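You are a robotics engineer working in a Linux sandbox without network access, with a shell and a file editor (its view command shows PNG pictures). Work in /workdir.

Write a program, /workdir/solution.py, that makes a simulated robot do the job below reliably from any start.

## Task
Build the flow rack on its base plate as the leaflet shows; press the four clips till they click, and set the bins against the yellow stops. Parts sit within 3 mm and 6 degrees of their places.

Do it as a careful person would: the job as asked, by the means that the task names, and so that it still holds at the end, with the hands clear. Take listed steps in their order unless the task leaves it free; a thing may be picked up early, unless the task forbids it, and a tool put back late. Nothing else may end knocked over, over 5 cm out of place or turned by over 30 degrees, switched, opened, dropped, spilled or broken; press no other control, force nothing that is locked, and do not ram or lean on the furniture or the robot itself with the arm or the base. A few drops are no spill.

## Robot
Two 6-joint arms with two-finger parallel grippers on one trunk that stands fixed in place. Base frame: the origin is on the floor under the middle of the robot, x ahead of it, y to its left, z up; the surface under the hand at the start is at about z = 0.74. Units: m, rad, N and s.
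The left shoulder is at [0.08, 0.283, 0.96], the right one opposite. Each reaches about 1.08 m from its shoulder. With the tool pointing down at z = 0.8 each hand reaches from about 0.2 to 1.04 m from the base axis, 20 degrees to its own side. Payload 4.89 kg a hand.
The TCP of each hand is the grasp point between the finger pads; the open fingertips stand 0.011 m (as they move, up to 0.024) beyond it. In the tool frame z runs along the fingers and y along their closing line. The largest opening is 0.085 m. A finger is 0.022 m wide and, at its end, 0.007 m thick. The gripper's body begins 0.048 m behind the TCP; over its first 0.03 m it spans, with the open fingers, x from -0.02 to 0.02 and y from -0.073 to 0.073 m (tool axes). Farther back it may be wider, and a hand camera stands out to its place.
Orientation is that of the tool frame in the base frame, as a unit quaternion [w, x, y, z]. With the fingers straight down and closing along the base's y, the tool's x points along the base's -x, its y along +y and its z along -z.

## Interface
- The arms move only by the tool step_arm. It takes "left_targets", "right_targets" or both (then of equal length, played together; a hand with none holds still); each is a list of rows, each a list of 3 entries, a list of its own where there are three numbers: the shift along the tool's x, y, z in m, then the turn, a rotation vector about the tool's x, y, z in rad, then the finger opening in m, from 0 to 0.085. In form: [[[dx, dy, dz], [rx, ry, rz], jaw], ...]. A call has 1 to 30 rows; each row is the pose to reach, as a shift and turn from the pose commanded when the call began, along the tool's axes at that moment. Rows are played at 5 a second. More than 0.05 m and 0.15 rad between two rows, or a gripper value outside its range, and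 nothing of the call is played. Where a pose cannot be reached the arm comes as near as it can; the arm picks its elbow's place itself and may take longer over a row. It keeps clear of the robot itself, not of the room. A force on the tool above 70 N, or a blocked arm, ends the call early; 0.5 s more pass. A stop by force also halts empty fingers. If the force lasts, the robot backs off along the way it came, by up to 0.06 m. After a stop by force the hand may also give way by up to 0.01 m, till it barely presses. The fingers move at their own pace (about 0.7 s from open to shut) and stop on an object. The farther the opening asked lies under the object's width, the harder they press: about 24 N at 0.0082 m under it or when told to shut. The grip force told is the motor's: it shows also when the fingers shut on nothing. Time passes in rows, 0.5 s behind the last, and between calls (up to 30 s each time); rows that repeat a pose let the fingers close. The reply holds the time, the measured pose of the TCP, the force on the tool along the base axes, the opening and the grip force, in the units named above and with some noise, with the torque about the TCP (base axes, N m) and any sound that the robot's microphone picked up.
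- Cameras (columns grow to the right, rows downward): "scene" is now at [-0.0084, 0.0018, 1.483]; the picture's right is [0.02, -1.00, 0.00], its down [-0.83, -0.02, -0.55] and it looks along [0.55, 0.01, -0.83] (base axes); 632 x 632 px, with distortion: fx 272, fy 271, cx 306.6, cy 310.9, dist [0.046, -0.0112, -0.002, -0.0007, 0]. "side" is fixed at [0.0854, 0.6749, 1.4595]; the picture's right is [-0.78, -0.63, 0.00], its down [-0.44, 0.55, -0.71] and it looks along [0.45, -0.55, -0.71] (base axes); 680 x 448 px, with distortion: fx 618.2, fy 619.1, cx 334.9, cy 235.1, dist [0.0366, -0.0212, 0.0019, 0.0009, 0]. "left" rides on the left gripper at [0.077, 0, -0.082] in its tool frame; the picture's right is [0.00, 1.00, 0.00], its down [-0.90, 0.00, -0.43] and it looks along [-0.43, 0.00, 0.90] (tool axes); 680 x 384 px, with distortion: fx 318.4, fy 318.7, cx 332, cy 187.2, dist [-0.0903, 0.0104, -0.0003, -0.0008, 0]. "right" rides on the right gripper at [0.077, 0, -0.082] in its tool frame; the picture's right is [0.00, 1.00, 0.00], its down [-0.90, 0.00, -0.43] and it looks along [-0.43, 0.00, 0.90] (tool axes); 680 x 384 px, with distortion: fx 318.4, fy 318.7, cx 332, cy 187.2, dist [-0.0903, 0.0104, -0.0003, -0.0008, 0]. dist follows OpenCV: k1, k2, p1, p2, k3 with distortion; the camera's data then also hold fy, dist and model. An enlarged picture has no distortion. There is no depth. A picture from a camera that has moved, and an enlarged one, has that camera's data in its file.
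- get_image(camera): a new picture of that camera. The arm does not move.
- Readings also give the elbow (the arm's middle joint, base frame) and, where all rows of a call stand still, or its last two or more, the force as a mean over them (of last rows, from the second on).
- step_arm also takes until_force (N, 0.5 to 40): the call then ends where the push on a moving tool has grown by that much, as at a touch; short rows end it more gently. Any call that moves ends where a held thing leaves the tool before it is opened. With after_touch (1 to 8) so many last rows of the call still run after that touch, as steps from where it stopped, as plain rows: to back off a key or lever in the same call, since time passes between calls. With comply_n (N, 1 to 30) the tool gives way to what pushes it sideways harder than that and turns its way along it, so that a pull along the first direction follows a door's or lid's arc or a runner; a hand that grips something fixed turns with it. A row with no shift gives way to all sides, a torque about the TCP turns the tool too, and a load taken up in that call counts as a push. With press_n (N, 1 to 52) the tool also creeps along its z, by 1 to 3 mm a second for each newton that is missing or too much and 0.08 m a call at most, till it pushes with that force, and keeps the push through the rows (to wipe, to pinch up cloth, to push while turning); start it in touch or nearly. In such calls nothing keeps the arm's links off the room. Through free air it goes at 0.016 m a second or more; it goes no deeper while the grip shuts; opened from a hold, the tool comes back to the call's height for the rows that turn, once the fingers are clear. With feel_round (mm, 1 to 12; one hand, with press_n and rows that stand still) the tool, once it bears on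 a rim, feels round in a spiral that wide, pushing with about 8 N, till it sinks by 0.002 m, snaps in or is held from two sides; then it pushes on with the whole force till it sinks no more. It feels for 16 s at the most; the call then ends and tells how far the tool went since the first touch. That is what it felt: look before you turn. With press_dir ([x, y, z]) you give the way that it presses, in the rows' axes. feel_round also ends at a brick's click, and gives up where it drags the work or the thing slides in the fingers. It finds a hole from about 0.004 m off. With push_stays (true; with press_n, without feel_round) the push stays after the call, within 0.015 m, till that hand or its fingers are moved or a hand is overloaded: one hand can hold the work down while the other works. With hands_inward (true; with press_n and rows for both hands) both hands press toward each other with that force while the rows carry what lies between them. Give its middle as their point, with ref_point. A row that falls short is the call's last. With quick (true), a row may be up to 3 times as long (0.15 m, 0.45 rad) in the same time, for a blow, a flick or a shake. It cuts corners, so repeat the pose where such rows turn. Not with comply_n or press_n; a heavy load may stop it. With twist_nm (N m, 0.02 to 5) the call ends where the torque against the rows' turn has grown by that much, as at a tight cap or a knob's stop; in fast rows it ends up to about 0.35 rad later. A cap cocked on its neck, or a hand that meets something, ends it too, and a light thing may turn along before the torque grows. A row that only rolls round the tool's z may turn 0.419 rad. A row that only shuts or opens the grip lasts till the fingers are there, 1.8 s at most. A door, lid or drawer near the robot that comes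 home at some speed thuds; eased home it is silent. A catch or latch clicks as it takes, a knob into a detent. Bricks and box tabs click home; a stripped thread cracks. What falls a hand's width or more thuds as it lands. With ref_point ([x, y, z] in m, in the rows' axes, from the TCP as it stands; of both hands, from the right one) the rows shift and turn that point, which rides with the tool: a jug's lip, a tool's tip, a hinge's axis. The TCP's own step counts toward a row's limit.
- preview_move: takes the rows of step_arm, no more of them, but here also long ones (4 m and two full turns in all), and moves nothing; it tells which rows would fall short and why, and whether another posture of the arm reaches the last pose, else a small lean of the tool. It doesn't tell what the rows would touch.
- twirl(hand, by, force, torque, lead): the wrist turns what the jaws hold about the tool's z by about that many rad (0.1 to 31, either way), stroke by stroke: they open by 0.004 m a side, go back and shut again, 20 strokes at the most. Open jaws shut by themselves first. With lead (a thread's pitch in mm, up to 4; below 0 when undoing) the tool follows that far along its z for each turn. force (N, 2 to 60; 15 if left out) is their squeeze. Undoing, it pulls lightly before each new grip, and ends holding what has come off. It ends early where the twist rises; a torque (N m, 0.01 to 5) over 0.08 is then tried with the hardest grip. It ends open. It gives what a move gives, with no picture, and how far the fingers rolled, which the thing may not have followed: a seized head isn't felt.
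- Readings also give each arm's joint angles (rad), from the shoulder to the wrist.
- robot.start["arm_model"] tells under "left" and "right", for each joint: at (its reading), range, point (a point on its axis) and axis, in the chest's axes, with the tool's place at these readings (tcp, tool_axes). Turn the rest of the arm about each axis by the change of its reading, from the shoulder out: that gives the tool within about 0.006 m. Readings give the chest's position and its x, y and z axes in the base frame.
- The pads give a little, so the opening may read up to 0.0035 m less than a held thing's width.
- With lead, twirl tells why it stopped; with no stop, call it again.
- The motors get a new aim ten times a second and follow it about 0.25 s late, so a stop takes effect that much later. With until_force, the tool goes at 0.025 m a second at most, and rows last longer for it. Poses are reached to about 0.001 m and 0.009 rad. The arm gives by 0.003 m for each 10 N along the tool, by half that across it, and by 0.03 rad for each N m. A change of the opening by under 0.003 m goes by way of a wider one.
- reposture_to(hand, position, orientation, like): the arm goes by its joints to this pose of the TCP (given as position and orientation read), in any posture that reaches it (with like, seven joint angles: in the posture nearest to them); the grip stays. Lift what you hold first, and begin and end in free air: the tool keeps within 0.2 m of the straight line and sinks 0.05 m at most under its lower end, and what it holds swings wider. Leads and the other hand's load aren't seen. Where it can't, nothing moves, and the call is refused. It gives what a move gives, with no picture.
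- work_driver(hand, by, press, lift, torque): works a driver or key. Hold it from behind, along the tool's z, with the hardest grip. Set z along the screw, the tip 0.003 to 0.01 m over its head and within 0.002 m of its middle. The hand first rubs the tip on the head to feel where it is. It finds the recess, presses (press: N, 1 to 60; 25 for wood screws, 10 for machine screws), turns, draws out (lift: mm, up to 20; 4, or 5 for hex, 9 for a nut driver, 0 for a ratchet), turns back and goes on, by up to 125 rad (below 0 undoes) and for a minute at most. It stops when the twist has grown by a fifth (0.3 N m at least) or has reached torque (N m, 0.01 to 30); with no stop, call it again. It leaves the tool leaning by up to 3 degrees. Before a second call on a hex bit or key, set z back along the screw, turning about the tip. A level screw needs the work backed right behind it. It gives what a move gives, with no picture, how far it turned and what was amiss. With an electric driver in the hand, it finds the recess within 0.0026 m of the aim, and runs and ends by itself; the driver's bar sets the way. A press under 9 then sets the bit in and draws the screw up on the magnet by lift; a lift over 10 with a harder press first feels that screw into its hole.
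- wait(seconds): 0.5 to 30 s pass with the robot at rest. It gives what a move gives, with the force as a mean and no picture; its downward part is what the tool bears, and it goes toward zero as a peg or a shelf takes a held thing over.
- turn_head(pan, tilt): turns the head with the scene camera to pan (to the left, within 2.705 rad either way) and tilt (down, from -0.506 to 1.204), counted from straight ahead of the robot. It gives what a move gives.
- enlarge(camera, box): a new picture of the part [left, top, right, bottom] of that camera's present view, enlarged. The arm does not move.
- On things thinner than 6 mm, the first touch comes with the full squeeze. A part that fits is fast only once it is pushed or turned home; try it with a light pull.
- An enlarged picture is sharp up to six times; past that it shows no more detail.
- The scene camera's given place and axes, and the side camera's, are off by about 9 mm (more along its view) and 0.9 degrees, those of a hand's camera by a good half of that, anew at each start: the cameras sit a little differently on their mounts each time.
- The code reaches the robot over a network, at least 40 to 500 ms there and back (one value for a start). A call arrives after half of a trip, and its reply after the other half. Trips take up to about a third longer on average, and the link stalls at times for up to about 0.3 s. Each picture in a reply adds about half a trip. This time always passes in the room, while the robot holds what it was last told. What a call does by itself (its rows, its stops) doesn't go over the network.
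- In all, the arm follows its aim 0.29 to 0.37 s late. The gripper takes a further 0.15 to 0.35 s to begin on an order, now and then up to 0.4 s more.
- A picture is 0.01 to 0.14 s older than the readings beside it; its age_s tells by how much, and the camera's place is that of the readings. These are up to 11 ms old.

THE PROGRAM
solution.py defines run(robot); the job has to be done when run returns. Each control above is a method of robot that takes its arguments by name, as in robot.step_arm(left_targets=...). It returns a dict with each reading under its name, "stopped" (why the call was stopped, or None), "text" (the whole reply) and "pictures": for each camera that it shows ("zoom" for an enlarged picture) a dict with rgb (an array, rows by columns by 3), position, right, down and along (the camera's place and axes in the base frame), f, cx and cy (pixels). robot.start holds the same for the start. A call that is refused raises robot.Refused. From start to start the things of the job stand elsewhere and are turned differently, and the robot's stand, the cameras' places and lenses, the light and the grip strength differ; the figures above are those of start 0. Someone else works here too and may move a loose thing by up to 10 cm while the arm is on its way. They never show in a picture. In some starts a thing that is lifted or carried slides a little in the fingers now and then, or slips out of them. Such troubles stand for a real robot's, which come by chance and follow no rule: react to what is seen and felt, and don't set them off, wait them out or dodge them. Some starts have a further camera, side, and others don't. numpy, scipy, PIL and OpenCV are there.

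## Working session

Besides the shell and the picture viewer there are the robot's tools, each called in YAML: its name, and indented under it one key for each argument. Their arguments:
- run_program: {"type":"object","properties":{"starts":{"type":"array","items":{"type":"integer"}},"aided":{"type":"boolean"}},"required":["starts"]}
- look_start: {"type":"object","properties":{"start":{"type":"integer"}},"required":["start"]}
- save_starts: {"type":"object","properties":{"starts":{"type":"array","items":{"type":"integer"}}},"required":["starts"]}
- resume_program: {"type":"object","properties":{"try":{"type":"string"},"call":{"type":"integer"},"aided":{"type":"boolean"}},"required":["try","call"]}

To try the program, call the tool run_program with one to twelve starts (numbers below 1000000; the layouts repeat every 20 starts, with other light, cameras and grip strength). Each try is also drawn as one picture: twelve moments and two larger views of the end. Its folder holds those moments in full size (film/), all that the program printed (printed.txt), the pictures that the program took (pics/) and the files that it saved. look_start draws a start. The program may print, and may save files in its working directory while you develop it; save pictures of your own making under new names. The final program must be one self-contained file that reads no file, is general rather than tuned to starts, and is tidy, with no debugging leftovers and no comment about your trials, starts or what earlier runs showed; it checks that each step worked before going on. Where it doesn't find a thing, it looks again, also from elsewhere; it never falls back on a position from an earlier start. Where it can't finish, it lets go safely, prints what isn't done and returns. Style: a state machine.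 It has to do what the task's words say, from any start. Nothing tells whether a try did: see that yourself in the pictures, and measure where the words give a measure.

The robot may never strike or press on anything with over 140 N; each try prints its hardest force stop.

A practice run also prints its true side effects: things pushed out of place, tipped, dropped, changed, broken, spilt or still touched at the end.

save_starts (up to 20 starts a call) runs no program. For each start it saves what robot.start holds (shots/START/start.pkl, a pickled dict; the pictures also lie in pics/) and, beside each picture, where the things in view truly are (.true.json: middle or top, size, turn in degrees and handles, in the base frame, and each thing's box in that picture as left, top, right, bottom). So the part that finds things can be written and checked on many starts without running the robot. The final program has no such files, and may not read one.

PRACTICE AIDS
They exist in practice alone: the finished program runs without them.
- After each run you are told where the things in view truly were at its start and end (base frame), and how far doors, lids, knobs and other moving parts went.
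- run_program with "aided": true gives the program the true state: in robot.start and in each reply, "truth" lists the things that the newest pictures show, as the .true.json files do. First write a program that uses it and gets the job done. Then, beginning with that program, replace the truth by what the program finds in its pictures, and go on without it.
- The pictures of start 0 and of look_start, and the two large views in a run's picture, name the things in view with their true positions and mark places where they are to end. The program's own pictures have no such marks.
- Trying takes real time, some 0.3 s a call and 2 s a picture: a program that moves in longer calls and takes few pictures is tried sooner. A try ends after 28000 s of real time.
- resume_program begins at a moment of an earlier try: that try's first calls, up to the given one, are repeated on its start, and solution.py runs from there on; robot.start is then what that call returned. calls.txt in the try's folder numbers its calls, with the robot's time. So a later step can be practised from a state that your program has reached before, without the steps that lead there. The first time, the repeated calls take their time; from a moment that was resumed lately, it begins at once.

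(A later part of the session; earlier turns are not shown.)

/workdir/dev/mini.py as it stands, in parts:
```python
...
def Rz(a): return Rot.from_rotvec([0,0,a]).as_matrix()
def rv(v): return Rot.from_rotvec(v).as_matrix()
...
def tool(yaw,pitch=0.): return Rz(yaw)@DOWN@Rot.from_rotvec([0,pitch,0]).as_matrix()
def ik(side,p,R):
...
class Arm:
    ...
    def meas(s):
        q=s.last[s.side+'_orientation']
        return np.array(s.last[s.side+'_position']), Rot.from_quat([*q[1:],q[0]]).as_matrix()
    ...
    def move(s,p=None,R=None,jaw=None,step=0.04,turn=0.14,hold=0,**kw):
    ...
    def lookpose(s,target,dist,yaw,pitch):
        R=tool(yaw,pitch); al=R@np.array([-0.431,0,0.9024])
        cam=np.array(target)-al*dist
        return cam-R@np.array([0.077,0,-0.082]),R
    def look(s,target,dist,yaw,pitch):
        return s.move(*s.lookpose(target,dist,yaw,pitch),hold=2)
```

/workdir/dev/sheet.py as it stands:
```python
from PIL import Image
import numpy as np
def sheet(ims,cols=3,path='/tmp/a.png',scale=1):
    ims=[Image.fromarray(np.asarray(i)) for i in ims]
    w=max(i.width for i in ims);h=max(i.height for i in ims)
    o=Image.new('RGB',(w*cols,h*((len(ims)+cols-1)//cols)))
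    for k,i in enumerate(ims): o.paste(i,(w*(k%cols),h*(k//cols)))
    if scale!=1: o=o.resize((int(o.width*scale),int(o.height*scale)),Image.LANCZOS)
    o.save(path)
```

View /tmp/a.png

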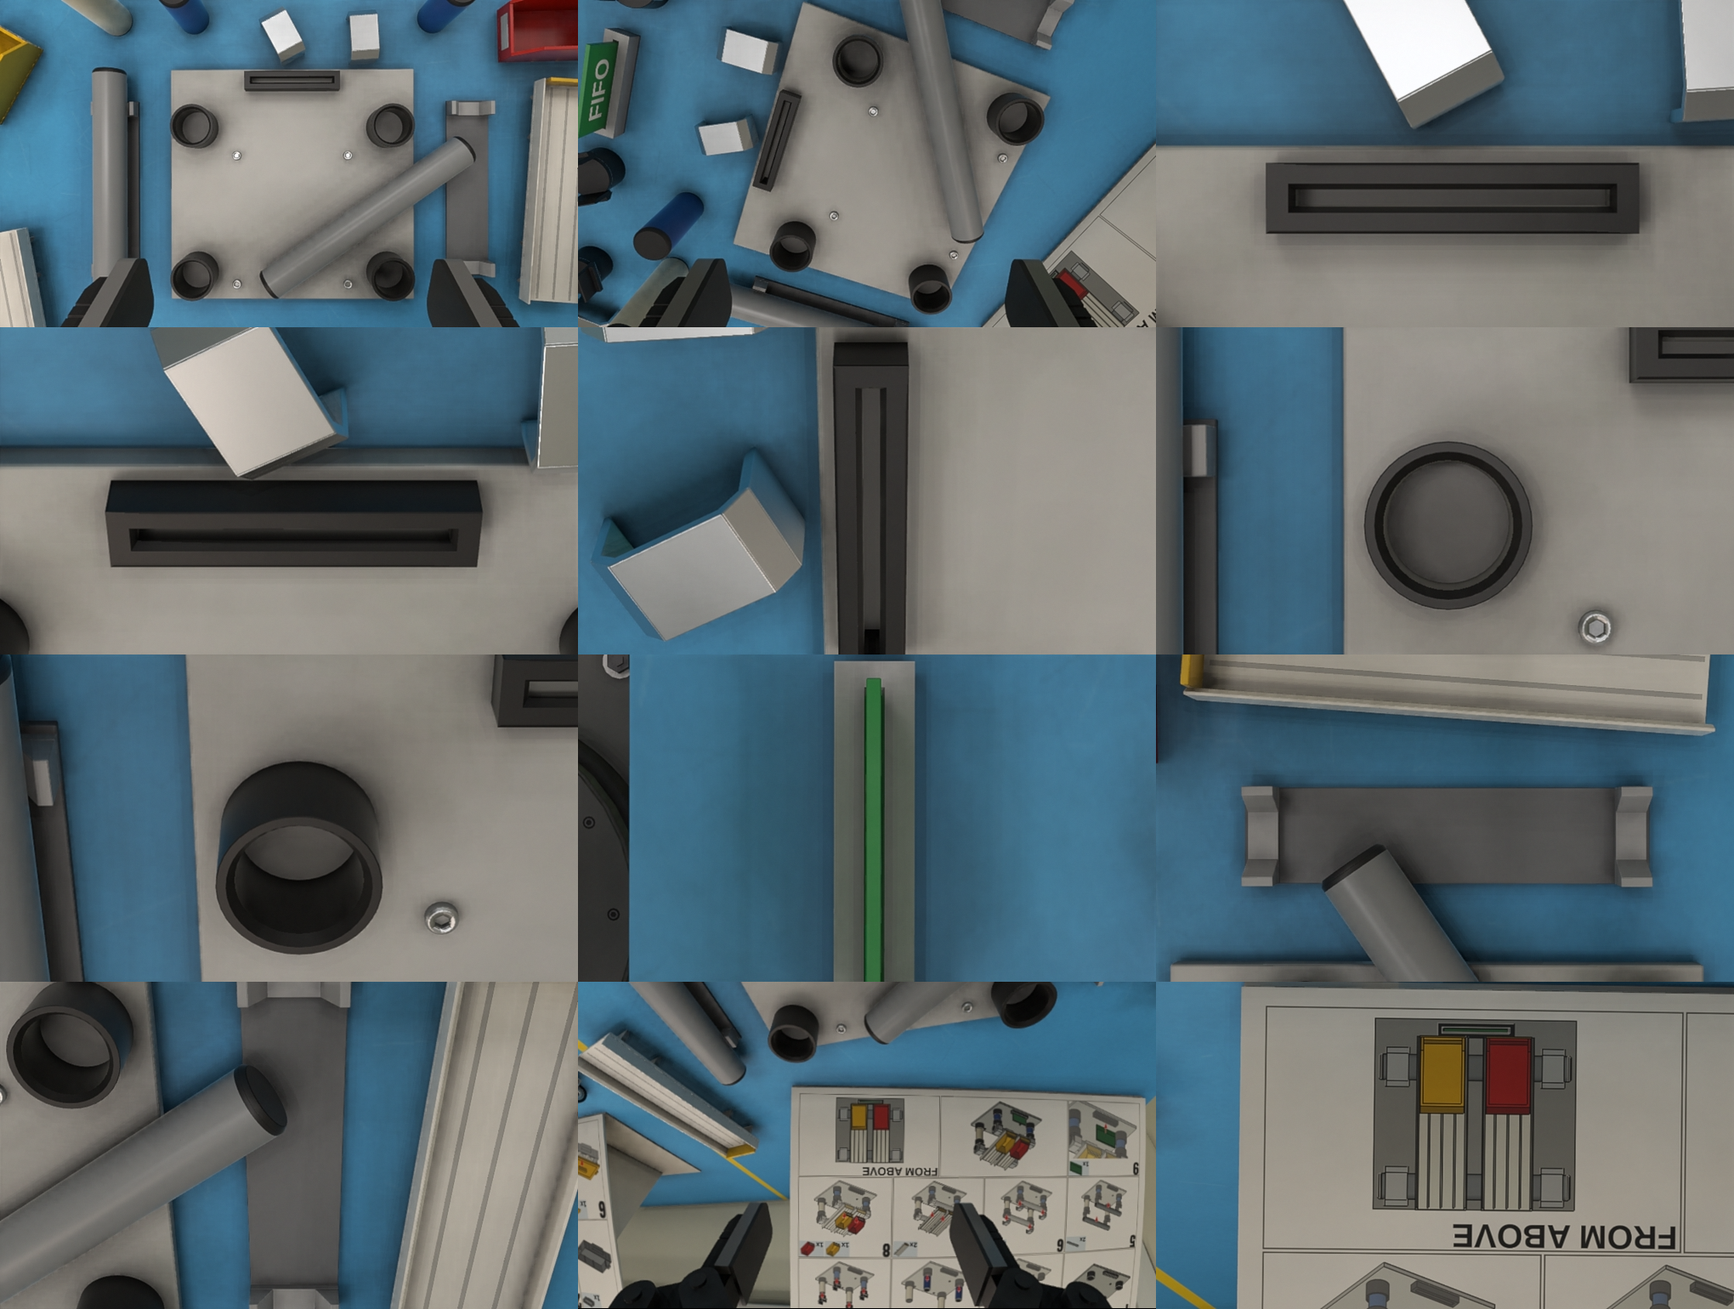

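View /tmp/b.png

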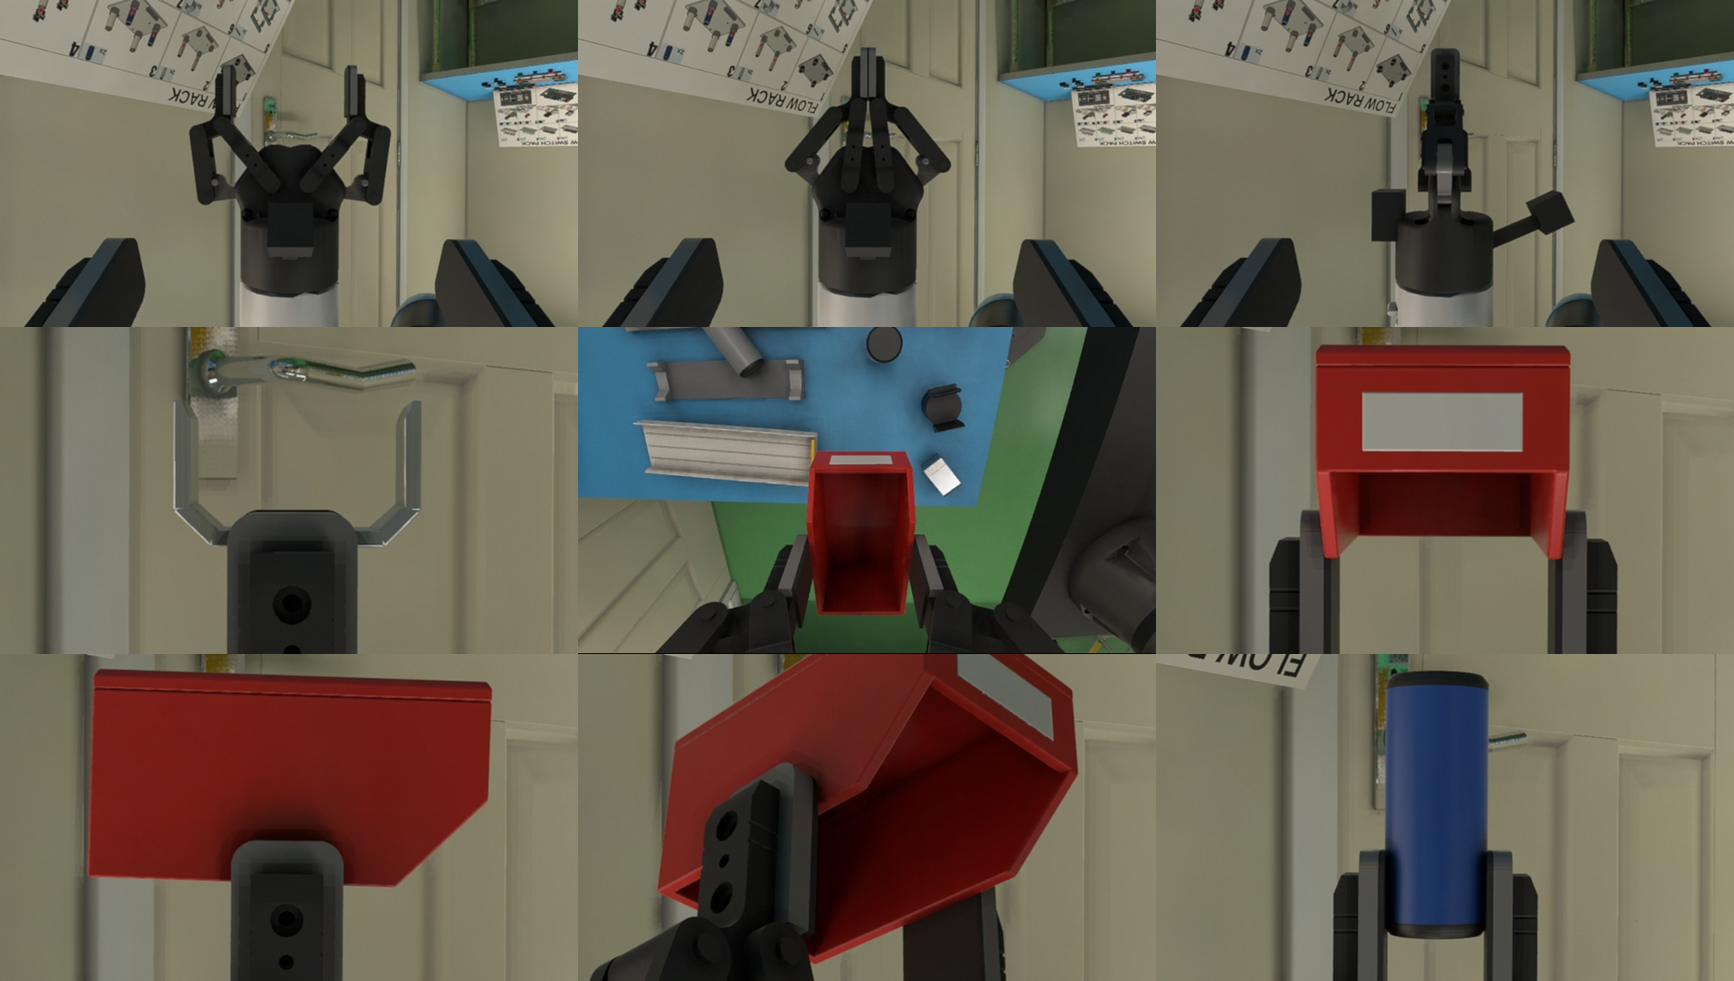

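```bash
cd /workdir/dev; cat > ba.py <<'EOF'
from mini import *
import cv2
from scipy.optimize import least_squares
P=pickle.load(open('../runs/005_start0/pics.pkl','rb'))
sift=cv2.SIFT_create(contrastThreshold=0.004)
res={}
for side in ('left','right'):
    V=[p for p in P[:31] if p[1]==side and 'dist' not in p[2]]
    kp=[sift.detectAndCompute(cv2.cvtColor(p[2]['rgb'],cv2.COLOR_RGB2GRAY),None) for p in V]
    A=[]
    def ray(c,u): return np.array([(u[0]-0.25-c['cx'])/c['f'],(u[1]-0.25-c['cy'])/c['f'],1])
    for i in range(len(V)):
        c=V[i][2]; p,R=V[i][3 if side=='left' else 4]
        if i<3: print(R.T@(c['position']-p),R.T@c['along'],R.T@c['right'],c['f'],c['cx'],c['cy'],c['rgb'].shape)
        for j in range(i):
            for m,n in cv2.BFMatcher().knnMatch(kp[i][1],kp[j][1],k=2):
                if m.distance<0.7*n.distance: A.append((i,j,ray(V[i][2],kp[i][0][m.queryIdx].pt),ray(V[j][2],kp[j][0][m.trainIdx].pt)))
    I,J,a,b=map(np.array,zip(*A))
    Rc=np.array([np.array([p[2][k] for k in ('right','down','along')]).T for p in V]); Pc=np.array([p[2]['position'] for p in V])
    def geo(x):
        R=Rc@rv(x[3:6]); C=Pc+Rc@x[:3]; k=np.array([1+x[6],1+x[6],1]) if len(x)>6 else 1
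        u=np.einsum('nij,nj->ni',R[I],a*k); v=np.einsum('nij,nj->ni',R[J],b*k); n=np.cross(u,v); nn=np.linalg.norm(n,axis=1)
        t=np.sum(np.cross(C[J]-C[I],v)*n,1)/nn**2
        return np.sum((C[I]-C[J])*n,1)/nn*1000, C[I]+u*t[:,None]
    for N in (7,6):
        x=np.zeros(N)
        for s in (5,1,0.2): x=least_squares(lambda x:geo(x)[0],x,loss='cauchy',f_scale=s,x_scale=0.001).x
        r,X=geo(x); ok=abs(r)<0.5
        print(side,len(A),ok.sum(),x*1000,r[ok].std(),np.histogram(X[ok,2],np.arange(0.7355,0.7525,0.001))[0])
    res[side]=x
pickle.dump(res,open('mount0.pkl','wb'))
EOF
python3 ba.py; pip list 2>/dev/null | head -30
```

```text
[ 0.0761  0.0013 -0.0821] [-0.4303  0.0003  0.9027] [ 0.0001  1.     -0.0004] 481.4 340.1 192.5 (385, 680, 3)
[ 0.0773  0.001  -0.0814] [-0.4287 -0.0003  0.9035] [-0.0006  1.      0.    ] 481.4 340.1 192.5 (385, 680, 3)
[ 0.076   0.0013 -0.0815] [-0.4306  0.0005  0.9026] [ 0.      1.     -0.0006] 481.4 340.1 192.5 (385, 680, 3)
left 2366 197 [  8.8973  26.7786   2.6413  87.8925 -33.9338   5.1552  67.7404] 0.2039778121106832 [1 0 0 0 0 1 1 1 3 0 0 0 1 0 0 1]
left 2366 186 [  9.1889  27.6921  -9.8701  91.8987 -31.5379   1.4004] 0.17880755825083813 [0 0 1 0 1 0 0 1 1 0 0 1 0 0 0 0]
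[ 0.0765  0.     -0.0809] [-0.4314  0.0013  0.9022] [-0.0006  1.     -0.0018] 481.4 340.1 192.5 (385, 680, 3)
[ 0.0765  0.0003 -0.0806] [-0.4308 -0.0009  0.9025] [-0.0012  1.      0.0004] 481.4 340.1 192.5 (385, 680, 3)
[ 0.0771  0.0002 -0.0804] [-0.431   0.0018  0.9023] [-0.0002  1.     -0.002 ] 481.4 340.1 192.5 (385, 680, 3)
right 605 439 [   0.4313   -1.4565  477.9249   24.7863   -3.9287  444.3599 -999.4858] 0.14525791628275442 [  0   0   0   0   0   0   0   0   0   0   0   0   0 125  67  46]
right 605 180 [ -0.1144   1.0686 359.0294   0.2285  -4.3431 425.6358] 0.24783611586934026 [ 1  0  0  0  0  0  0  0  1  9  4 21 10 24 52  9]
```

```bash
cd /workdir/dev; python3 - <<'EOF'
from mini import *
P=pickle.load(open('../runs/005_start0/pics.pkl','rb'))
for v in P[:14]+P[21:34]+P[-2:]:
    c=v[2]; p,R=v[3 if v[1]=='left' else 4]
    print(v[1][0],p,R.T@(c['position']-p),(c['position']-p-R@[0.077,0,-0.082])*1000)
for s in range(0,20,3):
    d=pickle.load(open(f'/workdir/shots/{s}/start.pkl','rb'))
    print(s,[(d['pictures'][k]['position']-d[k+'_position']).round(4).tolist() for k in ('left','right')],[(np.array(d['arm_model'][k]['tcp'])+[0,0,.96]-d[k+'_position']).round(4).tolist() for k in ('left','right')])
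EOF
```

```text
l [0.5528 0.0593 1.003 ] [ 0.0761  0.0013 -0.0821] [ 0.8996  1.2769 -0.3011]
l [0.5528 0.0593 1.003 ] [ 0.0761  0.0013 -0.0822] [ 0.8996  1.2769 -0.2011]
l [0.5044 0.1042 0.9807] [ 0.0773  0.001  -0.0814] [ 0.7778  0.7035 -0.5839]
l [0.5044 0.1042 0.9807] [ 0.0773  0.001  -0.0814] [ 0.7778  0.7035 -0.5839]
l [0.418  0.0599 0.9839] [ 0.076   0.0013 -0.0815] [ 1.0503  1.2559 -0.4321]
l [0.418  0.0599 0.9839] [ 0.076   0.0013 -0.0815] [ 1.0503  1.2559 -0.4321]
l [0.5315 0.09   1.0632] [ 0.0759 -0.0003 -0.0818] [ 0.6147  0.7837 -0.6398]
l [0.5315 0.09   1.0632] [ 0.0759 -0.0003 -0.0818] [ 0.6147  0.7837 -0.6398]
l [0.5222 0.0616 1.0054] [ 0.0778 -0.0004 -0.0808] [ 0.5761  0.9781 -0.8738]
l [0.5222 0.0616 1.0054] [ 0.0777 -0.0004 -0.0808] [ 0.5761  0.9781 -0.9738]
l [0.4728 0.0594 0.9474] [ 0.0762  0.0012 -0.0821] [ 0.7915  1.1855 -0.2698]
l [0.3509 0.06   0.9289] [ 0.0758  0.0012 -0.0812] [ 1.3776  1.2478 -0.5373]
l [0.4408 0.1311 0.9373] [ 0.0777  0.0004 -0.0817] [ 0.3562  0.6645 -0.3485]
l [ 0.5132 -0.025   0.9533] [ 0.0761  0.001  -0.0815] [ 0.6092  0.987  -0.8324]
r [0.5523 0.0609 1.002 ] [ 0.0765  0.     -0.0809] [-0.0177  0.0287 -1.2374]
r [0.5523 0.0609 1.002 ] [ 0.0765 -0.0001 -0.0809] [-0.0177 -0.0713 -1.2374]
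r [0.5042 0.0162 0.9801] [ 0.0765  0.0003 -0.0806] [-0.111   0.4586 -1.4847]
r [0.5042 0.0162 0.9801] [ 0.0765  0.0003 -0.0806] [-0.111   0.4586 -1.4847]
r [0.4179 0.0605 0.9842] [ 0.0771  0.0002 -0.0804] [ 0.1029  0.2439 -1.6016]
r [0.4179 0.0605 0.9842] [ 0.0771  0.0001 -0.0804] [ 0.1029  0.1439 -1.6016]
r [0.5307 0.0295 1.0631] [ 0.077   0.0002 -0.0803] [-0.0883  0.7118 -1.5283]
r [0.5307 0.0295 1.0631] [ 0.077   0.0002 -0.0803] [-0.0883  0.7118 -1.5283]
r [0.5217 0.0583 1.0052] [ 0.0762 -0.0005 -0.0806] [ 0.0893  0.6257 -1.5264]
r [0.5217 0.0583 1.0052] [ 0.0762 -0.0005 -0.0805] [ 0.0893  0.6257 -1.6264]
r [ 0.4955 -0.0677  1.1143] [ 0.0776  0.0003 -0.0805] [ 0.4676  0.9868 -1.2038]
r [ 0.4955 -0.0677  1.1143] [ 0.0775  0.0003 -0.0805] [ 0.4676  1.0868 -1.1038]
r [ 0.4955 -0.0677  1.1143] [ 0.0775  0.0003 -0.0805] [ 0.4676  1.0868 -1.1038]
r [ 0.4955 -0.0677  1.1143] [ 0.0777  0.0002 -0.0801] [ 0.7676  1.1868 -1.4038]
r [ 0.4955 -0.0677  1.1143] [ 0.0776  0.0002 -0.0802] [ 0.7676  1.1868 -1.3038]
0 [[-0.0761, 0.0009, 0.0814], [-0.0769, 0.0003, 0.0807]] [[0.0002, -0.0001, 0.0001], [0.0002, 0.0, 0.0]]
3 [[-0.0761, -0.0004, 0.0813], [-0.0767, 0.0001, 0.0808]] [[0.0, 0.0001, -0.0001], [-0.0001, 0.0, -0.0001]]
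6 [[-0.0762, -0.0007, 0.0817], [-0.0764, -0.0001, 0.0805]] [[-0.0002, -0.0001, 0.0002], [0.0, -0.0001, 0.0]]
9 [[-0.0777, 0.0004, 0.0815], [-0.0771, -0.0003, 0.0807]] [[-0.0001, 0.0, 0.0001], [0.0001, -0.0002, 0.0]]
12 [[-0.0777, 0.0003, 0.0815], [-0.0775, 0.0001, 0.0809]] [[0.0, 0.0, 0.0001], [-0.0002, 0.0001, 0.0001]]
15 [[-0.0775, 0.0008, 0.0813], [-0.0773, -0.0001, 0.0807]] [[0.0001, 0.0001, 0.0001], [0.0001, 0.0001, 0.0]]
18 [[-0.074, -0.0009, 0.0739], [-0.0769, -0.0007, 0.0807]] [[0.0, -0.0003, 0.0001], [-0.0004, -0.0001, 0.0001]]
```

```bash
cd /workdir/dev; python3 - <<'EOF'
s=open('ba.py').read()
i=s.index("    for N in (7,6):")
s=s[:i]+'''    r,X=geo(np.zeros(6)); ok=(abs(r)<14)&(X[:,2]>0.70)&(X[:,2]<0.85); I,J,a,b=I[ok],J[ok],a[ok],b[ok]
    for mode in ('given','tool'):
      if mode=='tool': Pc=np.array([(lambda p,R:p+R@[0.077,0,-0.082])(*v[3 if side=='left' else 4]) for v in V])
      for N in (7,6):
        x=np.zeros(N)
        for s in (3,1,0.2): x=least_squares(lambda x:np.r_[geo(x)[0],x*10],x,loss='cauchy',f_scale=s,x_scale=0.001).x
        r,X=geo(x); ok=abs(r)<0.7
        print(side,mode,len(I),ok.sum(),(x*1000).round(1),np.median(abs(r[ok])).round(3),np.histogram(X[ok,2],np.arange(0.7355,0.7525,0.001))[0])
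      res[side,mode]=x
pickle.dump(res,open('mount0.pkl','wb'))
'''
s=s.replace("        if i<3: print","        if 0: print")
open('ba.py','w').write(s)
EOF
python3 ba.py; python3 -c "
import pickle
d=pickle.load(open('/workdir/shots/18/start.pkl','rb')); print(d['left_orientation'],d['left_joint angles'],d['right_joint angles'],d['left_ft_force'])"
```

```text
left given 587 343 [  0.8  -5.9 -10.3   1.7  -6.   -1.4  -5.3] 0.16 [0 1 2 0 6 4 3 3 0 5 7 7 4 6 4 6]
left given 587 344 [ 0.7 -5.5 -8.7  2.7 -5.8 -1.4] 0.163 [0 2 1 1 7 1 4 1 2 4 4 8 8 2 3 6]
left tool 587 341 [ 0.2 -6.1 -8.9  1.4 -4.8  0.3 -1.5] 0.182 [0 0 2 3 3 3 4 2 6 7 4 4 5 4 2 6]
left tool 587 340 [ 0.2 -6.  -8.5  1.5 -4.7  0.4] 0.187 [0 1 1 3 3 4 3 1 8 6 4 4 5 4 2 7]
right given 242 133 [-0.4  0.4  7.2 -6.8  0.8 -1.6 -5.1] 0.231 [1 0 0 1 2 2 1 0 0 1 3 4 3 7 2 5]
right given 242 131 [-0.4  0.7  7.1 -6.   0.7  0.2] 0.215 [1 0 1 1 1 1 2 0 0 1 1 2 6 7 4 6]
right tool 242 133 [-1.   0.6  9.9 -5.1  1.8  2.7 -1.8] 0.198 [1 0 2 0 3 1 1 2 5 0 5 3 3 6 3 3]
right tool 242 133 [-1.   0.7  9.9 -4.9  1.7  2.8] 0.196 [1 0 2 0 4 0 1 3 3 1 5 3 3 5 4 3]
[0.0, 0.0, 1.0, 0.0] [0.675, 0.36, 0.0, 1.459, 1.819, 1.571, 0.675] [-1.625, -0.201, 0.0, 2.096, 1.895, 1.571, -1.625] [0.4, 0.4, -0.5]
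```

```bash
cd /workdir/dev; cat > ortho.py <<'EOF'
from mini import *
from sheet import sheet
import cv2
M=pickle.load(open('mount0.pkl','rb'))
def cam(c,side,tp):
    x=M[side,'tool']; Rc=np.array([c[k] for k in ('right','down','along')]).T
    return Rc@rv(x[3:]), tp[0]+tp[1]@[0.077,0,-0.082]+Rc@x[:3]
def ortho(c,side,tp,o,ex,ey,w,h,res,grid=0.01):
    R,C=cam(c,side,tp)
    a,b=np.meshgrid(np.arange(-w,w,res),np.arange(-h,h,res))
    X=(np.array(o)+a[...,None]*ex+b[...,None]*ey-C)@R
    im=cv2.remap(c['rgb'],np.float32(c['cx']+c['f']*X[...,0]/X[...,2]),np.float32(c['cy']+c['f']*X[...,1]/X[...,2]),cv2.INTER_CUBIC)
    g=im.copy()
    for k in range(-30,31):
        u=int(round((k*grid+w)/res)); v=int(round((k*grid+h)/res))
        cv2.line(g,(u,0),(u,9999),(255,0,255),1); cv2.line(g,(0,v),(9999,v),(255,0,255),1)
    return cv2.addWeighted(im,.75,g,.25,0)
def back(c,side,tp,uv,o,n):
    R,C=cam(c,side,tp); d=R@[(uv[0]-c['cx'])/c['f'],(uv[1]-c['cy'])/c['f'],1]
    return C+d*((np.array(o)-C)@n)/(d@n)
if __name__=='__main__':
    P=pickle.load(open('../runs/005_start0/pics.pkl','rb'))
    ex=np.array([0,-1.,0]);ey=np.array([-1.,0,0])
    a=ortho(P[0][2],'left',P[0][3],[0.53,0.06,0.748],ex,ey,0.2,0.12,0.0004)
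    leaf=P[20][2]['rgb']; b=cv2.resize(leaf[30:280,240:510],None,fx=3,fy=3,interpolation=cv2.INTER_CUBIC)
    sheet([a,b],2)
    Q=pickle.load(open('../runs/004_start0/pics.pkl','rb'))
    tp=P[36][4]
    def prof(v,c,y,pts,off=(0,0),sc=1):
        p,R=v
        print([ (R.T@(back(c,'right',tp,((u-off[0])/sc,(w-off[1])/sc),p+R[:,1]*y,R[:,1])-p)*1000).round(1)[[0,2]].tolist() for u,w in pts])
    print('saddle'); prof(Q[2][2],Q[2][1],-0.0125,[(1552,205),(1552,231),(1574,231),(1575,318),(1581,327),(1600,290),(1580,170),(1840,205),(1840,231),(1817,231),(1811,327),(1795,290)],(1360,0))
    prof(Q[2][2],Q[2][1],0,[(1581,35),(1812,35),(1581,168),(1610,191)],(1360,0))
    print('track'); prof(Q[27][2],Q[27][1],-0.02,[(1406,117),(1406,182),(1420,182),(1521,182),(1534,182),(1534,117),(1864,182),(1877,182),(1986,182),(2000,182),(2000,119)],(1360,0))
    prof(Q[27][2],Q[27][1],-0.028,[(1700,183),(1700,194),(1700,237),(2030,251)],(1360,0))
    prof(Q[28][2],Q[28][1],-0.028,[(10,636),(669,640),(21,667),(659,671)],(0,384))
    prof(Q[28][2],Q[28][1],-0.02,[(50,613),(64,613),(163,614),(176,614),(503,616),(516,616),(618,617),(632,617),(38,571),(648,575)],(0,384))
    print('clip'); prof(P[37][3],P[37][2],-0.012,[(174,402),(175,512),(213,545),(385,545),(421,512),(421,401),(186,505),(409,505)],(0,327),0.85)
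    print('bin'); prof(P[41][3],P[41][2],-0.024,[(95,670),(492,683),(488,799),(396,886),(89,876)],(0,654),0.85)
EOF
python3 ortho.py
```

```text
saddle
[[-21.0, 10.3], [-21.0, 6.5], [-17.8, 6.5], [-17.7, -6.3], [-16.8, -7.6], [-14.0, -2.2], [-16.9, 15.5], [21.3, 10.2], [21.3, 6.3], [17.9, 6.3], [17.0, -7.8], [14.7, -2.3]]
[[-17.4, 36.3], [18.0, 36.1], [-17.5, 15.9], [-13.1, 12.3]]
track
[[-82.9, 35.1], [-83.0, 16.7], [-79.0, 16.7], [-50.4, 16.6], [-46.7, 16.6], [-46.6, 35.0], [47.3, 16.3], [51.0, 16.3], [82.1, 16.2], [86.1, 16.1], [86.1, 34.1]]
[[0.5, 16.1], [0.5, 13.1], [0.5, 1.2], [91.8, -3.0]]
[[-92.8, 17.5], [95.3, 15.1], [-93.0, 3.3], [96.0, 0.7]]
[[-82.9, 18.2], [-78.9, 18.2], [-50.4, 17.7], [-46.6, 17.7], [48.4, 16.6], [52.2, 16.6], [82.1, 16.0], [86.2, 16.0], [-82.4, 35.7], [86.6, 33.8]]
clip
[[-20.3, 42.9], [-20.2, 24.0], [-13.7, 18.3], [15.8, 18.1], [22.0, 23.8], [22.1, 42.8], [-18.3, 25.2], [19.9, 25.0]]
bin
[[-38.5, 55.2], [40.7, 52.7], [39.9, 29.6], [21.6, 12.2], [-39.7, 14.1]]
```

View /tmp/a.png

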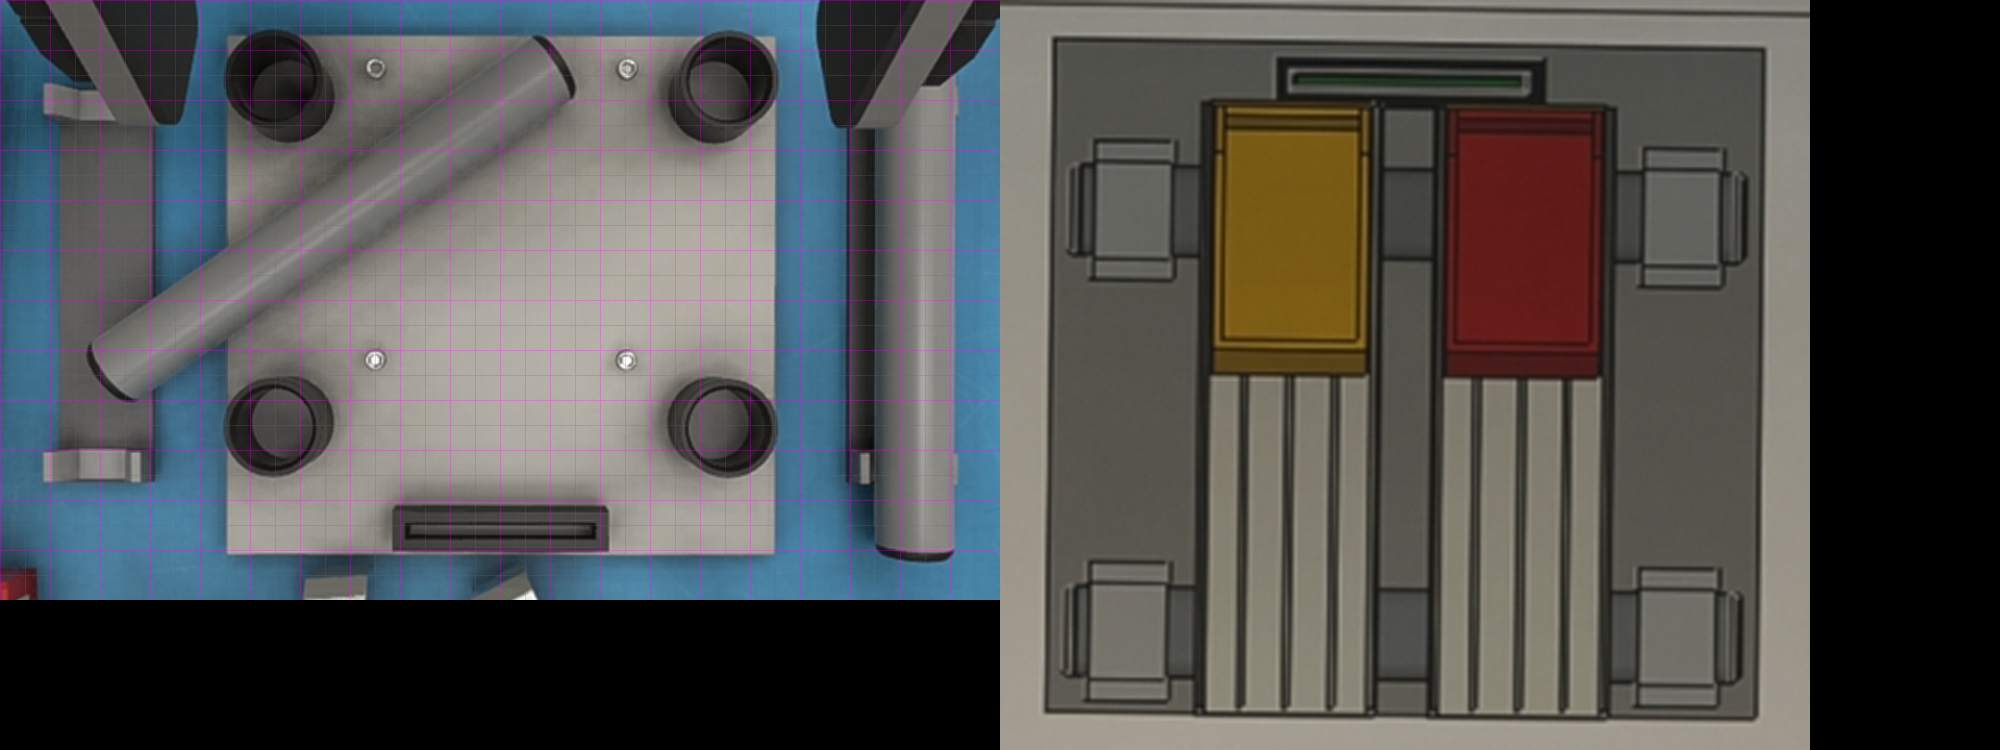

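```bash
cd /workdir; df -h . | tail -1
cat dev/mini.py > solution.py; cat >> solution.py <<'EOF'
def run(robot):
    L=Arm(robot,'left'); R=Arm(robot,'right'); T=robot.start['truth']
    out=[]
    def snap(name,cam,box=None):
        r=robot.enlarge(camera=cam,box=[int(b) for b in box]) if box is not None else robot.get_image(camera=cam)
        out.append((name,cam,r['pictures']['zoom' if box is not None else cam],(L if cam=='left' else R).meas())); return out[-1][2]
    def B(z,cx=332,cy=187): return [cx-340/z,cy-192/z,cx+340/z,cy+192/z]
    sg=[t for t in T if 'sign' in t['name']][0]; yaw=np.radians((sg['yaw']+180)%180-90)
    Rp=Rz(yaw); P=np.array([*sg['centre'][:2],0.74])+Rp@[0.24,0,0]
    def park(A):
        s=1 if A is L else -1
        A.move([*A.p[:2],1.13]); A.move([0.30,0.68*s,1.13],tool(s*0.9))
    park(L); park(R)
    c=snap('scene','scene',[0,0,632,632])
    def box(X,r):
        d=X-robot.start['pictures']['scene']['position']; p=robot.start['pictures']['scene']; z=d@p['along']
        u,v=p['cx']+p['f']*(d@p['right'])/z,p['cy']+p['f']*(d@p['down'])/z; r*=p['f']/z
        return [u-r,v-r,u+r,v+r]
    snap('scenez','scene',box(P,0.42)); snap('leaf','scene',box(P+Rp@[0.27,0,0.12],0.24))
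    def ok(A,p,Rr):
        q=ik(A.side,p,Rr); return q is not None and q[3]<2.7 and abs(q[6])<2.9 and 0.4<q[5]<2.7
    for A,s in ((L,1),(R,-1)):
        nat=np.arctan2(P[1]-0.42*s,P[0]-0.06)+s*0.25
        for dy,pitch,d in ((0,-0.1,0.38),(1.7,0.1,0.38),(0,0.44,0.38),(-1.7,0.1,0.38)):
            A.look(P,d,nat+dy*s,pitch); snap('plate',A.side,[332-170,187-140,332+170,187+140])
        for x,y in ((-0.16,0.2*s),(0.08,0.2*s),(-0.16,0) if s>0 else (0.08,0)):
            t=P+Rp@[x,y,0]
            for pitch in (0.30,0.6,0.0):
                p,Rr=A.lookpose(t+Rp@[0.06,0,0],0.42,yaw,pitch)
                if ok(A,p,Rr): A.move(p,Rr,hold=2); snap('tile',A.side,[332-170,20,332+170,260]); break
            else: print('no tile',A.side,x,y)
        done=set()
        for t in T:
            X=np.array(t['centre']); k=t['name']
            if (Rp.T@(X-P))[1]*s<-0.002 or k in done: continue
            y=np.radians(t['yaw'])+(np.pi/2 if 'track' in k or 'bin' in k else 0); y=(y-nat+np.pi/2)%np.pi-np.pi/2+nat
            p=[X[0],X[1],0.92]
            if not ok(A,p,tool(y)) or (s<0 and ('sign' in k or 'post' in k)): continue
            done.add(k); A.move(p,tool(y),hold=2); snap('hover '+k,A.side,[332-170,0,332+170,300] if 'track' in k or 'rail' in k else [332-90,60,332+90,220])
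        park(A)
    import cv2
    for o in out: o[2]['shape']=o[2]['rgb'].shape; del o[2]['rgb']
    pickle.dump((out,T,P,yaw),open('pics.pkl','wb'))
EOF
```

```text
/dev/vda        252G  1.6G   80G   2% /
```

run_program:
  starts: [100,105,118]
  aided: true

```text
start 100: the program ran to its end; ended at 104 s after 61 calls; force stops 0; side effects: none; picture: runs/006_start100/film.png
truly, at the start (base frame, m): long cream post middle [0.382, -0.1, 0.787], turned -172.0 degrees; black pipe saddle middle [0.314, 0.142, 0.762], turned -69.0 degrees; long cream post middle [0.348, -0.227, 0.787], turned -42.0 degrees; black pipe saddle middle [0.303, -0.019, 0.762], turned -150.0 degrees; short blue post middle [0.38, 0.188, 0.775], turned -172.0 degrees; black pipe saddle middle [0.315, 0.242, 0.762], turned -165.0 degrees; short blue post middle [0.381, -0.03, 0.775], turned -91.0 degrees; black pipe saddle middle [0.307, -0.121, 0.762], turned -66.0 degrees; grey pipe rail middle [0.56, 0.124, 0.762], turned 125.0 degrees; grey pipe rail middle [0.536, -0.1, 0.76], turned 0.0 degrees; white glide track middle [0.539, 0.292, 0.759], turned -94.0 degrees; small red bin middle [0.396, 0.288, 0.761], turned 1.0 degrees; white glide track middle [0.667, -0.184, 0.759], turned 100.0 degrees; small yellow bin middle [0.431, -0.21, 0.761], turned -120.0 degrees; green sign middle [0.306, 0.06, 0.766], turned -90.0 degrees; steel pipe clip middle [0.401, 0.123, 0.753], turned -87.0 degrees
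truly, at the end (base frame, m): long cream post middle [0.382, -0.1, 0.787], turned -172.0 degrees; black pipe saddle middle [0.314, 0.142, 0.762], turned -69.0 degrees; long cream post middle [0.348, -0.227, 0.787], turned -42.0 degrees; black pipe saddle middle [0.303, -0.019, 0.762], turned -150.0 degrees; short blue post middle [0.38, 0.188, 0.775], turned -172.0 degrees; black pipe saddle middle [0.315, 0.242, 0.762], turned -165.0 degrees; short blue post middle [0.381, -0.03, 0.775], turned -91.0 degrees; black pipe saddle middle [0.307, -0.121, 0.762], turned -66.0 degrees; grey pipe rail middle [0.56, 0.124, 0.762], turned 125.0 degrees; grey pipe rail middle [0.536, -0.1, 0.76], turned 0.0 degrees; white glide track middle [0.539, 0.292, 0.759], turned -94.0 degrees; small red bin middle [0.396, 0.288, 0.761], turned 1.0 degrees; white glide track middle [0.667, -0.184, 0.759], turned 100.0 degrees; small yellow bin middle [0.431, -0.21, 0.761], turned -120.0 degrees; green sign middle [0.306, 0.06, 0.766], turned -90.0 degrees; steel pipe clip middle [0.401, 0.123, 0.753], turned -87.0 degrees

start 105: the program ran to its end; ended at 97 s after 63 calls; force stops 0; side effects: none; picture: runs/006_start105/film.png
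truly, at the start (base frame, m): long cream post middle [0.331, -0.19, 0.787], turned 97.0 degrees; black pipe saddle middle [0.263, -0.242, 0.762], turned -4.0 degrees; long cream post middle [0.323, -0.531, 0.787], turned -89.0 degrees; black pipe saddle middle [0.233, -0.421, 0.762], turned -11.0 degrees; short blue post middle [0.358, -0.249, 0.775], turned -28.0 degrees; black pipe saddle middle [0.264, -0.182, 0.762], turned -79.0 degrees; short blue post middle [0.356, -0.444, 0.775], turned -92.0 degrees; black pipe saddle middle [0.255, -0.519, 0.762], turned -62.0 degrees; grey pipe rail middle [0.478, -0.257, 0.762], turned -56.0 degrees; grey pipe rail middle [0.486, -0.5, 0.76], turned 0.0 degrees; white glide track middle [0.504, -0.1, 0.759], turned 83.0 degrees; small red bin middle [0.349, -0.096, 0.761], turned -6.0 degrees; white glide track middle [0.489, -0.575, 0.759], turned -89.0 degrees; small yellow bin middle [0.331, -0.62, 0.761], turned 0.0 degrees; green sign middle [0.256, -0.34, 0.766], turned -90.0 degrees; steel pipe clip middle [0.315, -0.308, 0.753], turned -78.0 degrees
truly, at the end (base frame, m): long cream post middle [0.331, -0.19, 0.787], turned 97.0 degrees; black pipe saddle middle [0.263, -0.242, 0.762], turned -4.0 degrees; long cream post middle [0.323, -0.531, 0.787], turned -89.0 degrees; black pipe saddle middle [0.233, -0.421, 0.762], turned -11.0 degrees; short blue post middle [0.358, -0.249, 0.775], turned -28.0 degrees; black pipe saddle middle [0.264, -0.182, 0.762], turned -79.0 degrees; short blue post middle [0.356, -0.444, 0.775], turned -92.0 degrees; black pipe saddle middle [0.255, -0.519, 0.762], turned -62.0 degrees; grey pipe rail middle [0.478, -0.257, 0.762], turned -56.0 degrees; grey pipe rail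 middle [0.486, -0.5, 0.76], turned 0.0 degrees; white glide track middle [0.504, -0.1, 0.759], turned 83.0 degrees; small red bin middle [0.349, -0.096, 0.761], turned -6.0 degrees; white glide track middle [0.489, -0.575, 0.759], turned -89.0 degrees; small yellow bin middle [0.331, -0.62, 0.761], turned 0.0 degrees; green sign middle [0.256, -0.34, 0.766], turned -90.0 degrees; steel pipe clip middle [0.315, -0.308, 0.753], turned -78.0 degrees
STOP [ 0.4585 -0.3872  1.0083] p [0.4537, -0.3735, 1.005] rot [ 0.0032 -0.0139  0.1738] F [-0.5, 0.1, 0.7] T [0.01, -0.04, -0.01] w 0.085 g 0.0 {'stopped': None, 't': 19.4}
STOP [ 0.5187 -0.3634  1.013 ] p [0.4547, -0.3728, 1.0051] rot [ 0.4099 -0.2968 -1.4458] F [0.4, -1.0, -0.7] T [0.01, -0.01, 0.02] w 0.085 g 0.1 {'stopped': None, 't': 20.7}
STOP [ 0.5443 -0.3039  1.0083] p [0.4989, -0.3395, 1.0079] rot [-0.1484  0.0134  1.6097] F [-0.9, -0.4, -0.2] T [-0.01, -0.02, -0.01] w 0.085 g 0.1 {'stopped': None, 't': 24.0}
STOP [ 0.292 -0.34   1.037] p [0.3375, -0.303, 1.0383] rot [-0.     0.004  0.004] F [0.2, 0.7, 0.1] T [-0.01, -0.01, -0.04] w 0.085 g 0.1 {'stopped': None, 't': 32.9}
STOP [ 0.263 -0.242  0.92 ] p [0.2796, -0.228, 0.9171] rot [-0.0001 -0.004   0.3556] F [-0.4, -0.4, 0.6] T [0.02, -0.01, 0.0] w 0.085 g 0.0 {'stopped': None, 't': 38.8}
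STOP [ 0.256 -0.34   0.92 ] p [0.2862, -0.2616, 0.9193] rot [ 0.0057 -0.0028  0.0424] F [0.5, 0.4, -0.2] T [0.02, -0.02, 0.0] w 0.085 g 0.0 {'stopped': None, 't': 50.9}
STOP [ 0.315 -0.308  0.92 ] p [0.2867, -0.263, 0.9198] rot [ 0.0062 -0.005   0.2434] F [-0.3, -0.5, 0.0] T [-0.01, -0.03, -0.01] w 0.085 g 0.0 {'stopped': None, 't': 52.0}
STOP [ 0.2867 -0.263   1.13  ] p [0.2866, -0.2627, 0.9227] rot [0. 0. 0.] F [0.3, -0.5, 0.1] T [0.03, 0.02, 0.0] w 0.085 g 0.0 {'stopped': None, 't': 53.1}
STOP [0.3  0.68 1.13] p [0.2956, 0.6798, 1.1324] rot [ 0.0017 -0.0036 -0.0005] F [1.1, -0.5, 0.3] T [0.01, -0.02, -0.01] w 0.085 g 0.1 {'stopped': None, 't': 59.0}
STOP [ 0.233 -0.421  0.92 ] p [0.2499, -0.4187, 0.9248] rot [-0.003   0.0103 -0.0098] F [-0.2, 0.1, 0.2] T [0.04, 0.01, -0.02] w 0.0851 g 0.1 {'stopped': None, 't': 85.2}

start 118: the program ran to its end; ended at 116 s after 61 calls; force stops 0; side effects: none; picture: runs/006_start118/film.png
truly, at the start (base frame, m): long cream post middle [0.338, -0.138, 0.787], turned 106.0 degrees; black pipe saddle middle [0.276, -0.179, 0.762], turned 27.0 degrees; long cream post middle [0.237, -0.567, 0.787], turned -1.0 degrees; black pipe saddle middle [0.264, -0.453, 0.762], turned 111.0 degrees; short blue post middle [0.34, -0.205, 0.775], turned -60.0 degrees; black pipe saddle middle [0.278, -0.1, 0.762], turned -93.0 degrees; short blue post middle [0.357, -0.369, 0.775], turned -155.0 degrees; black pipe saddle middle [0.333, -0.431, 0.762], turned -104.0 degrees; grey pipe rail middle [0.493, -0.314, 0.762], turned -92.0 degrees; grey pipe rail middle [0.486, -0.45, 0.76], turned 0.0 degrees; white glide track middle [0.496, -0.042, 0.759], turned -89.0 degrees; small red bin middle [0.35, -0.05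, 0.761], turned -3.0 degrees; white glide track middle [0.494, -0.545, 0.759], turned -93.0 degrees; small yellow bin middle [0.315, -0.52, 0.761], turned 91.0 degrees; green sign middle [0.256, -0.29, 0.766], turned -90.0 degrees; steel pipe clip middle [0.301, -0.365, 0.753], turned -83.0 degrees
truly, at the end (base frame, m): long cream post middle [0.338, -0.138, 0.787], turned 106.0 degrees; black pipe saddle middle [0.276, -0.179, 0.762], turned 27.0 degrees; long cream post middle [0.237, -0.567, 0.787], turned -1.0 degrees; black pipe saddle middle [0.264, -0.453, 0.762], turned 111.0 degrees; short blue post middle [0.34, -0.205, 0.775], turned -60.0 degrees; black pipe saddle middle [0.278, -0.1, 0.762], turned -93.0 degrees; short blue post middle [0.357, -0.369, 0.775], turned -155.0 degrees; black pipe saddle middle [0.333, -0.431, 0.762], turned -104.0 degrees; grey pipe rail middle [0.493, -0.314, 0.762], turned -92.0 degrees; grey pipe rail middle [0.486, -0.45, 0.76], turned 0.0 degrees; white glide track middle [0.496, -0.042, 0.759], turned -89.0 degrees; small red bin middle [0.35, -0.05, 0.761], turned -3.0 degrees; white glide track middle [0.494, -0.545, 0.759], turned -93.0 degrees; small yellow bin middle [0.315, -0.52, 0.761], turned 91.0 degrees; green sign middle [0.256, -0.29, 0.766], turned -90.0 degrees; steel pipe clip middle [0.301, -0.365, 0.753], turned -83.0 degrees
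STOP [ 0.5194 -0.3127  1.013 ] p [0.4748, -0.3312, 1.0098] rot [ 0.3475 -0.1936 -1.2322] F [-0.5, -0.3, -0.4] T [-0.02, 0.0, 0.04] w 0.0852 g 0.0 {'stopped': None, 't': 23.4}
STOP [ 0.5432 -0.2525  1.0083] p [0.4768, -0.3257, 1.0092] rot [ 0.382   0.075  -2.8174] F [0.0, -0.6, -0.4] T [0.03, -0.02, -0.01] w 0.0852 g 0.1 {'stopped': None, 't': 25.2}
STOP [ 0.256 -0.29   0.92 ] p [0.2724, -0.2519, 0.9172] rot [0.0028 0.0057 0.0113] F [-1.1, 0.0, 0.0] T [-0.02, -0.02, -0.01] w 0.0852 g 0.0 {'stopped': None, 't': 56.5}
STOP [ 0.2724 -0.2519  1.13  ] p [0.2723, -0.2485, 0.9926] rot [ 0.0014 -0.0043  0.    ] F [0.0, 0.0, 0.4] T [0.0, -0.02, 0.0] w 0.0852 g 0.1 {'stopped': None, 't': 58.4}
STOP [0.3  0.68 1.13] p [0.2988, 0.6757, 1.1253] rot [ 0.0019  0.0053 -0.0067] F [-0.4, -0.3, -0.2] T [0.01, 0.01, -0.01] w 0.0852 g 0.1 {'stopped': None, 't': 64.0}
```

```bash
cd /workdir; ls -lt --time-style=full-iso runs | head -5; ls runs/*_start100/pics | head -14; du -sh runs/*_start100
```

```text
total 28
drwxr-xr-x 4 agent agent 4096 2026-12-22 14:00:15.149316120 +0000 006_start118
drwxr-xr-x 4 agent agent 4096 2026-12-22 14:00:06.641315762 +0000 006_start100
drwxr-xr-x 4 agent agent 4096 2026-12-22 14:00:04.809315684 +0000 006_start105
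drwxr-xr-x 4 agent agent 4096 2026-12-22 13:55:03.133302960 +0000 005_start0
000_left.json
000_left.png
000_right.json
000_right.png
000_scene.json
000_scene.png
000_side.json
000_side.png
006_zoom.json
006_zoom.png
007_zoom.json
007_zoom.png
008_zoom.json
008_zoom.png
15M	runs/006_start100
```

```bash
cd /workdir/dev; cat > data.py <<'EOF'
import pickle,glob,numpy as np
from PIL import Image
def load(run):
    out,T,P,yaw=pickle.load(open(run+'/pics.pkl','rb'))
    fs=sorted(glob.glob(run+'/pics/*_zoom.png')); assert len(fs)==len(out),(len(fs),len(out))
    for o,f in zip(out,fs): o[2]['rgb']=np.array(Image.open(f).convert('RGB'))
    return out,T,P,yaw
EOF
python3 -c "
from data import *; from sheet import *
out,T,P,yaw=load('../runs/006_start105')
print([(o[0],o[2]['shape'][:2],o[2]['f']) for o in out][:12])
sheet([o[2]['rgb'] for o in out[:10]+out[15:21]][:15],5,scale=0.55)
"
```

```text
[('scene', (632, 632), 310.5), ('scenez', (632, 632), 721.3), ('leaf', (632, 632), 1309.2), ('plate', (385, 680), 418.2), ('plate', (385, 680), 418.2), ('plate', (385, 680), 418.2), ('plate', (385, 680), 418.2), ('tile', (385, 680), 487.4), ('tile', (385, 680), 487.4), ('tile', (385, 680), 487.4), ('hover long cream post', (385, 680), 751.9), ('hover black pipe saddle', (385, 680), 751.9)]
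```

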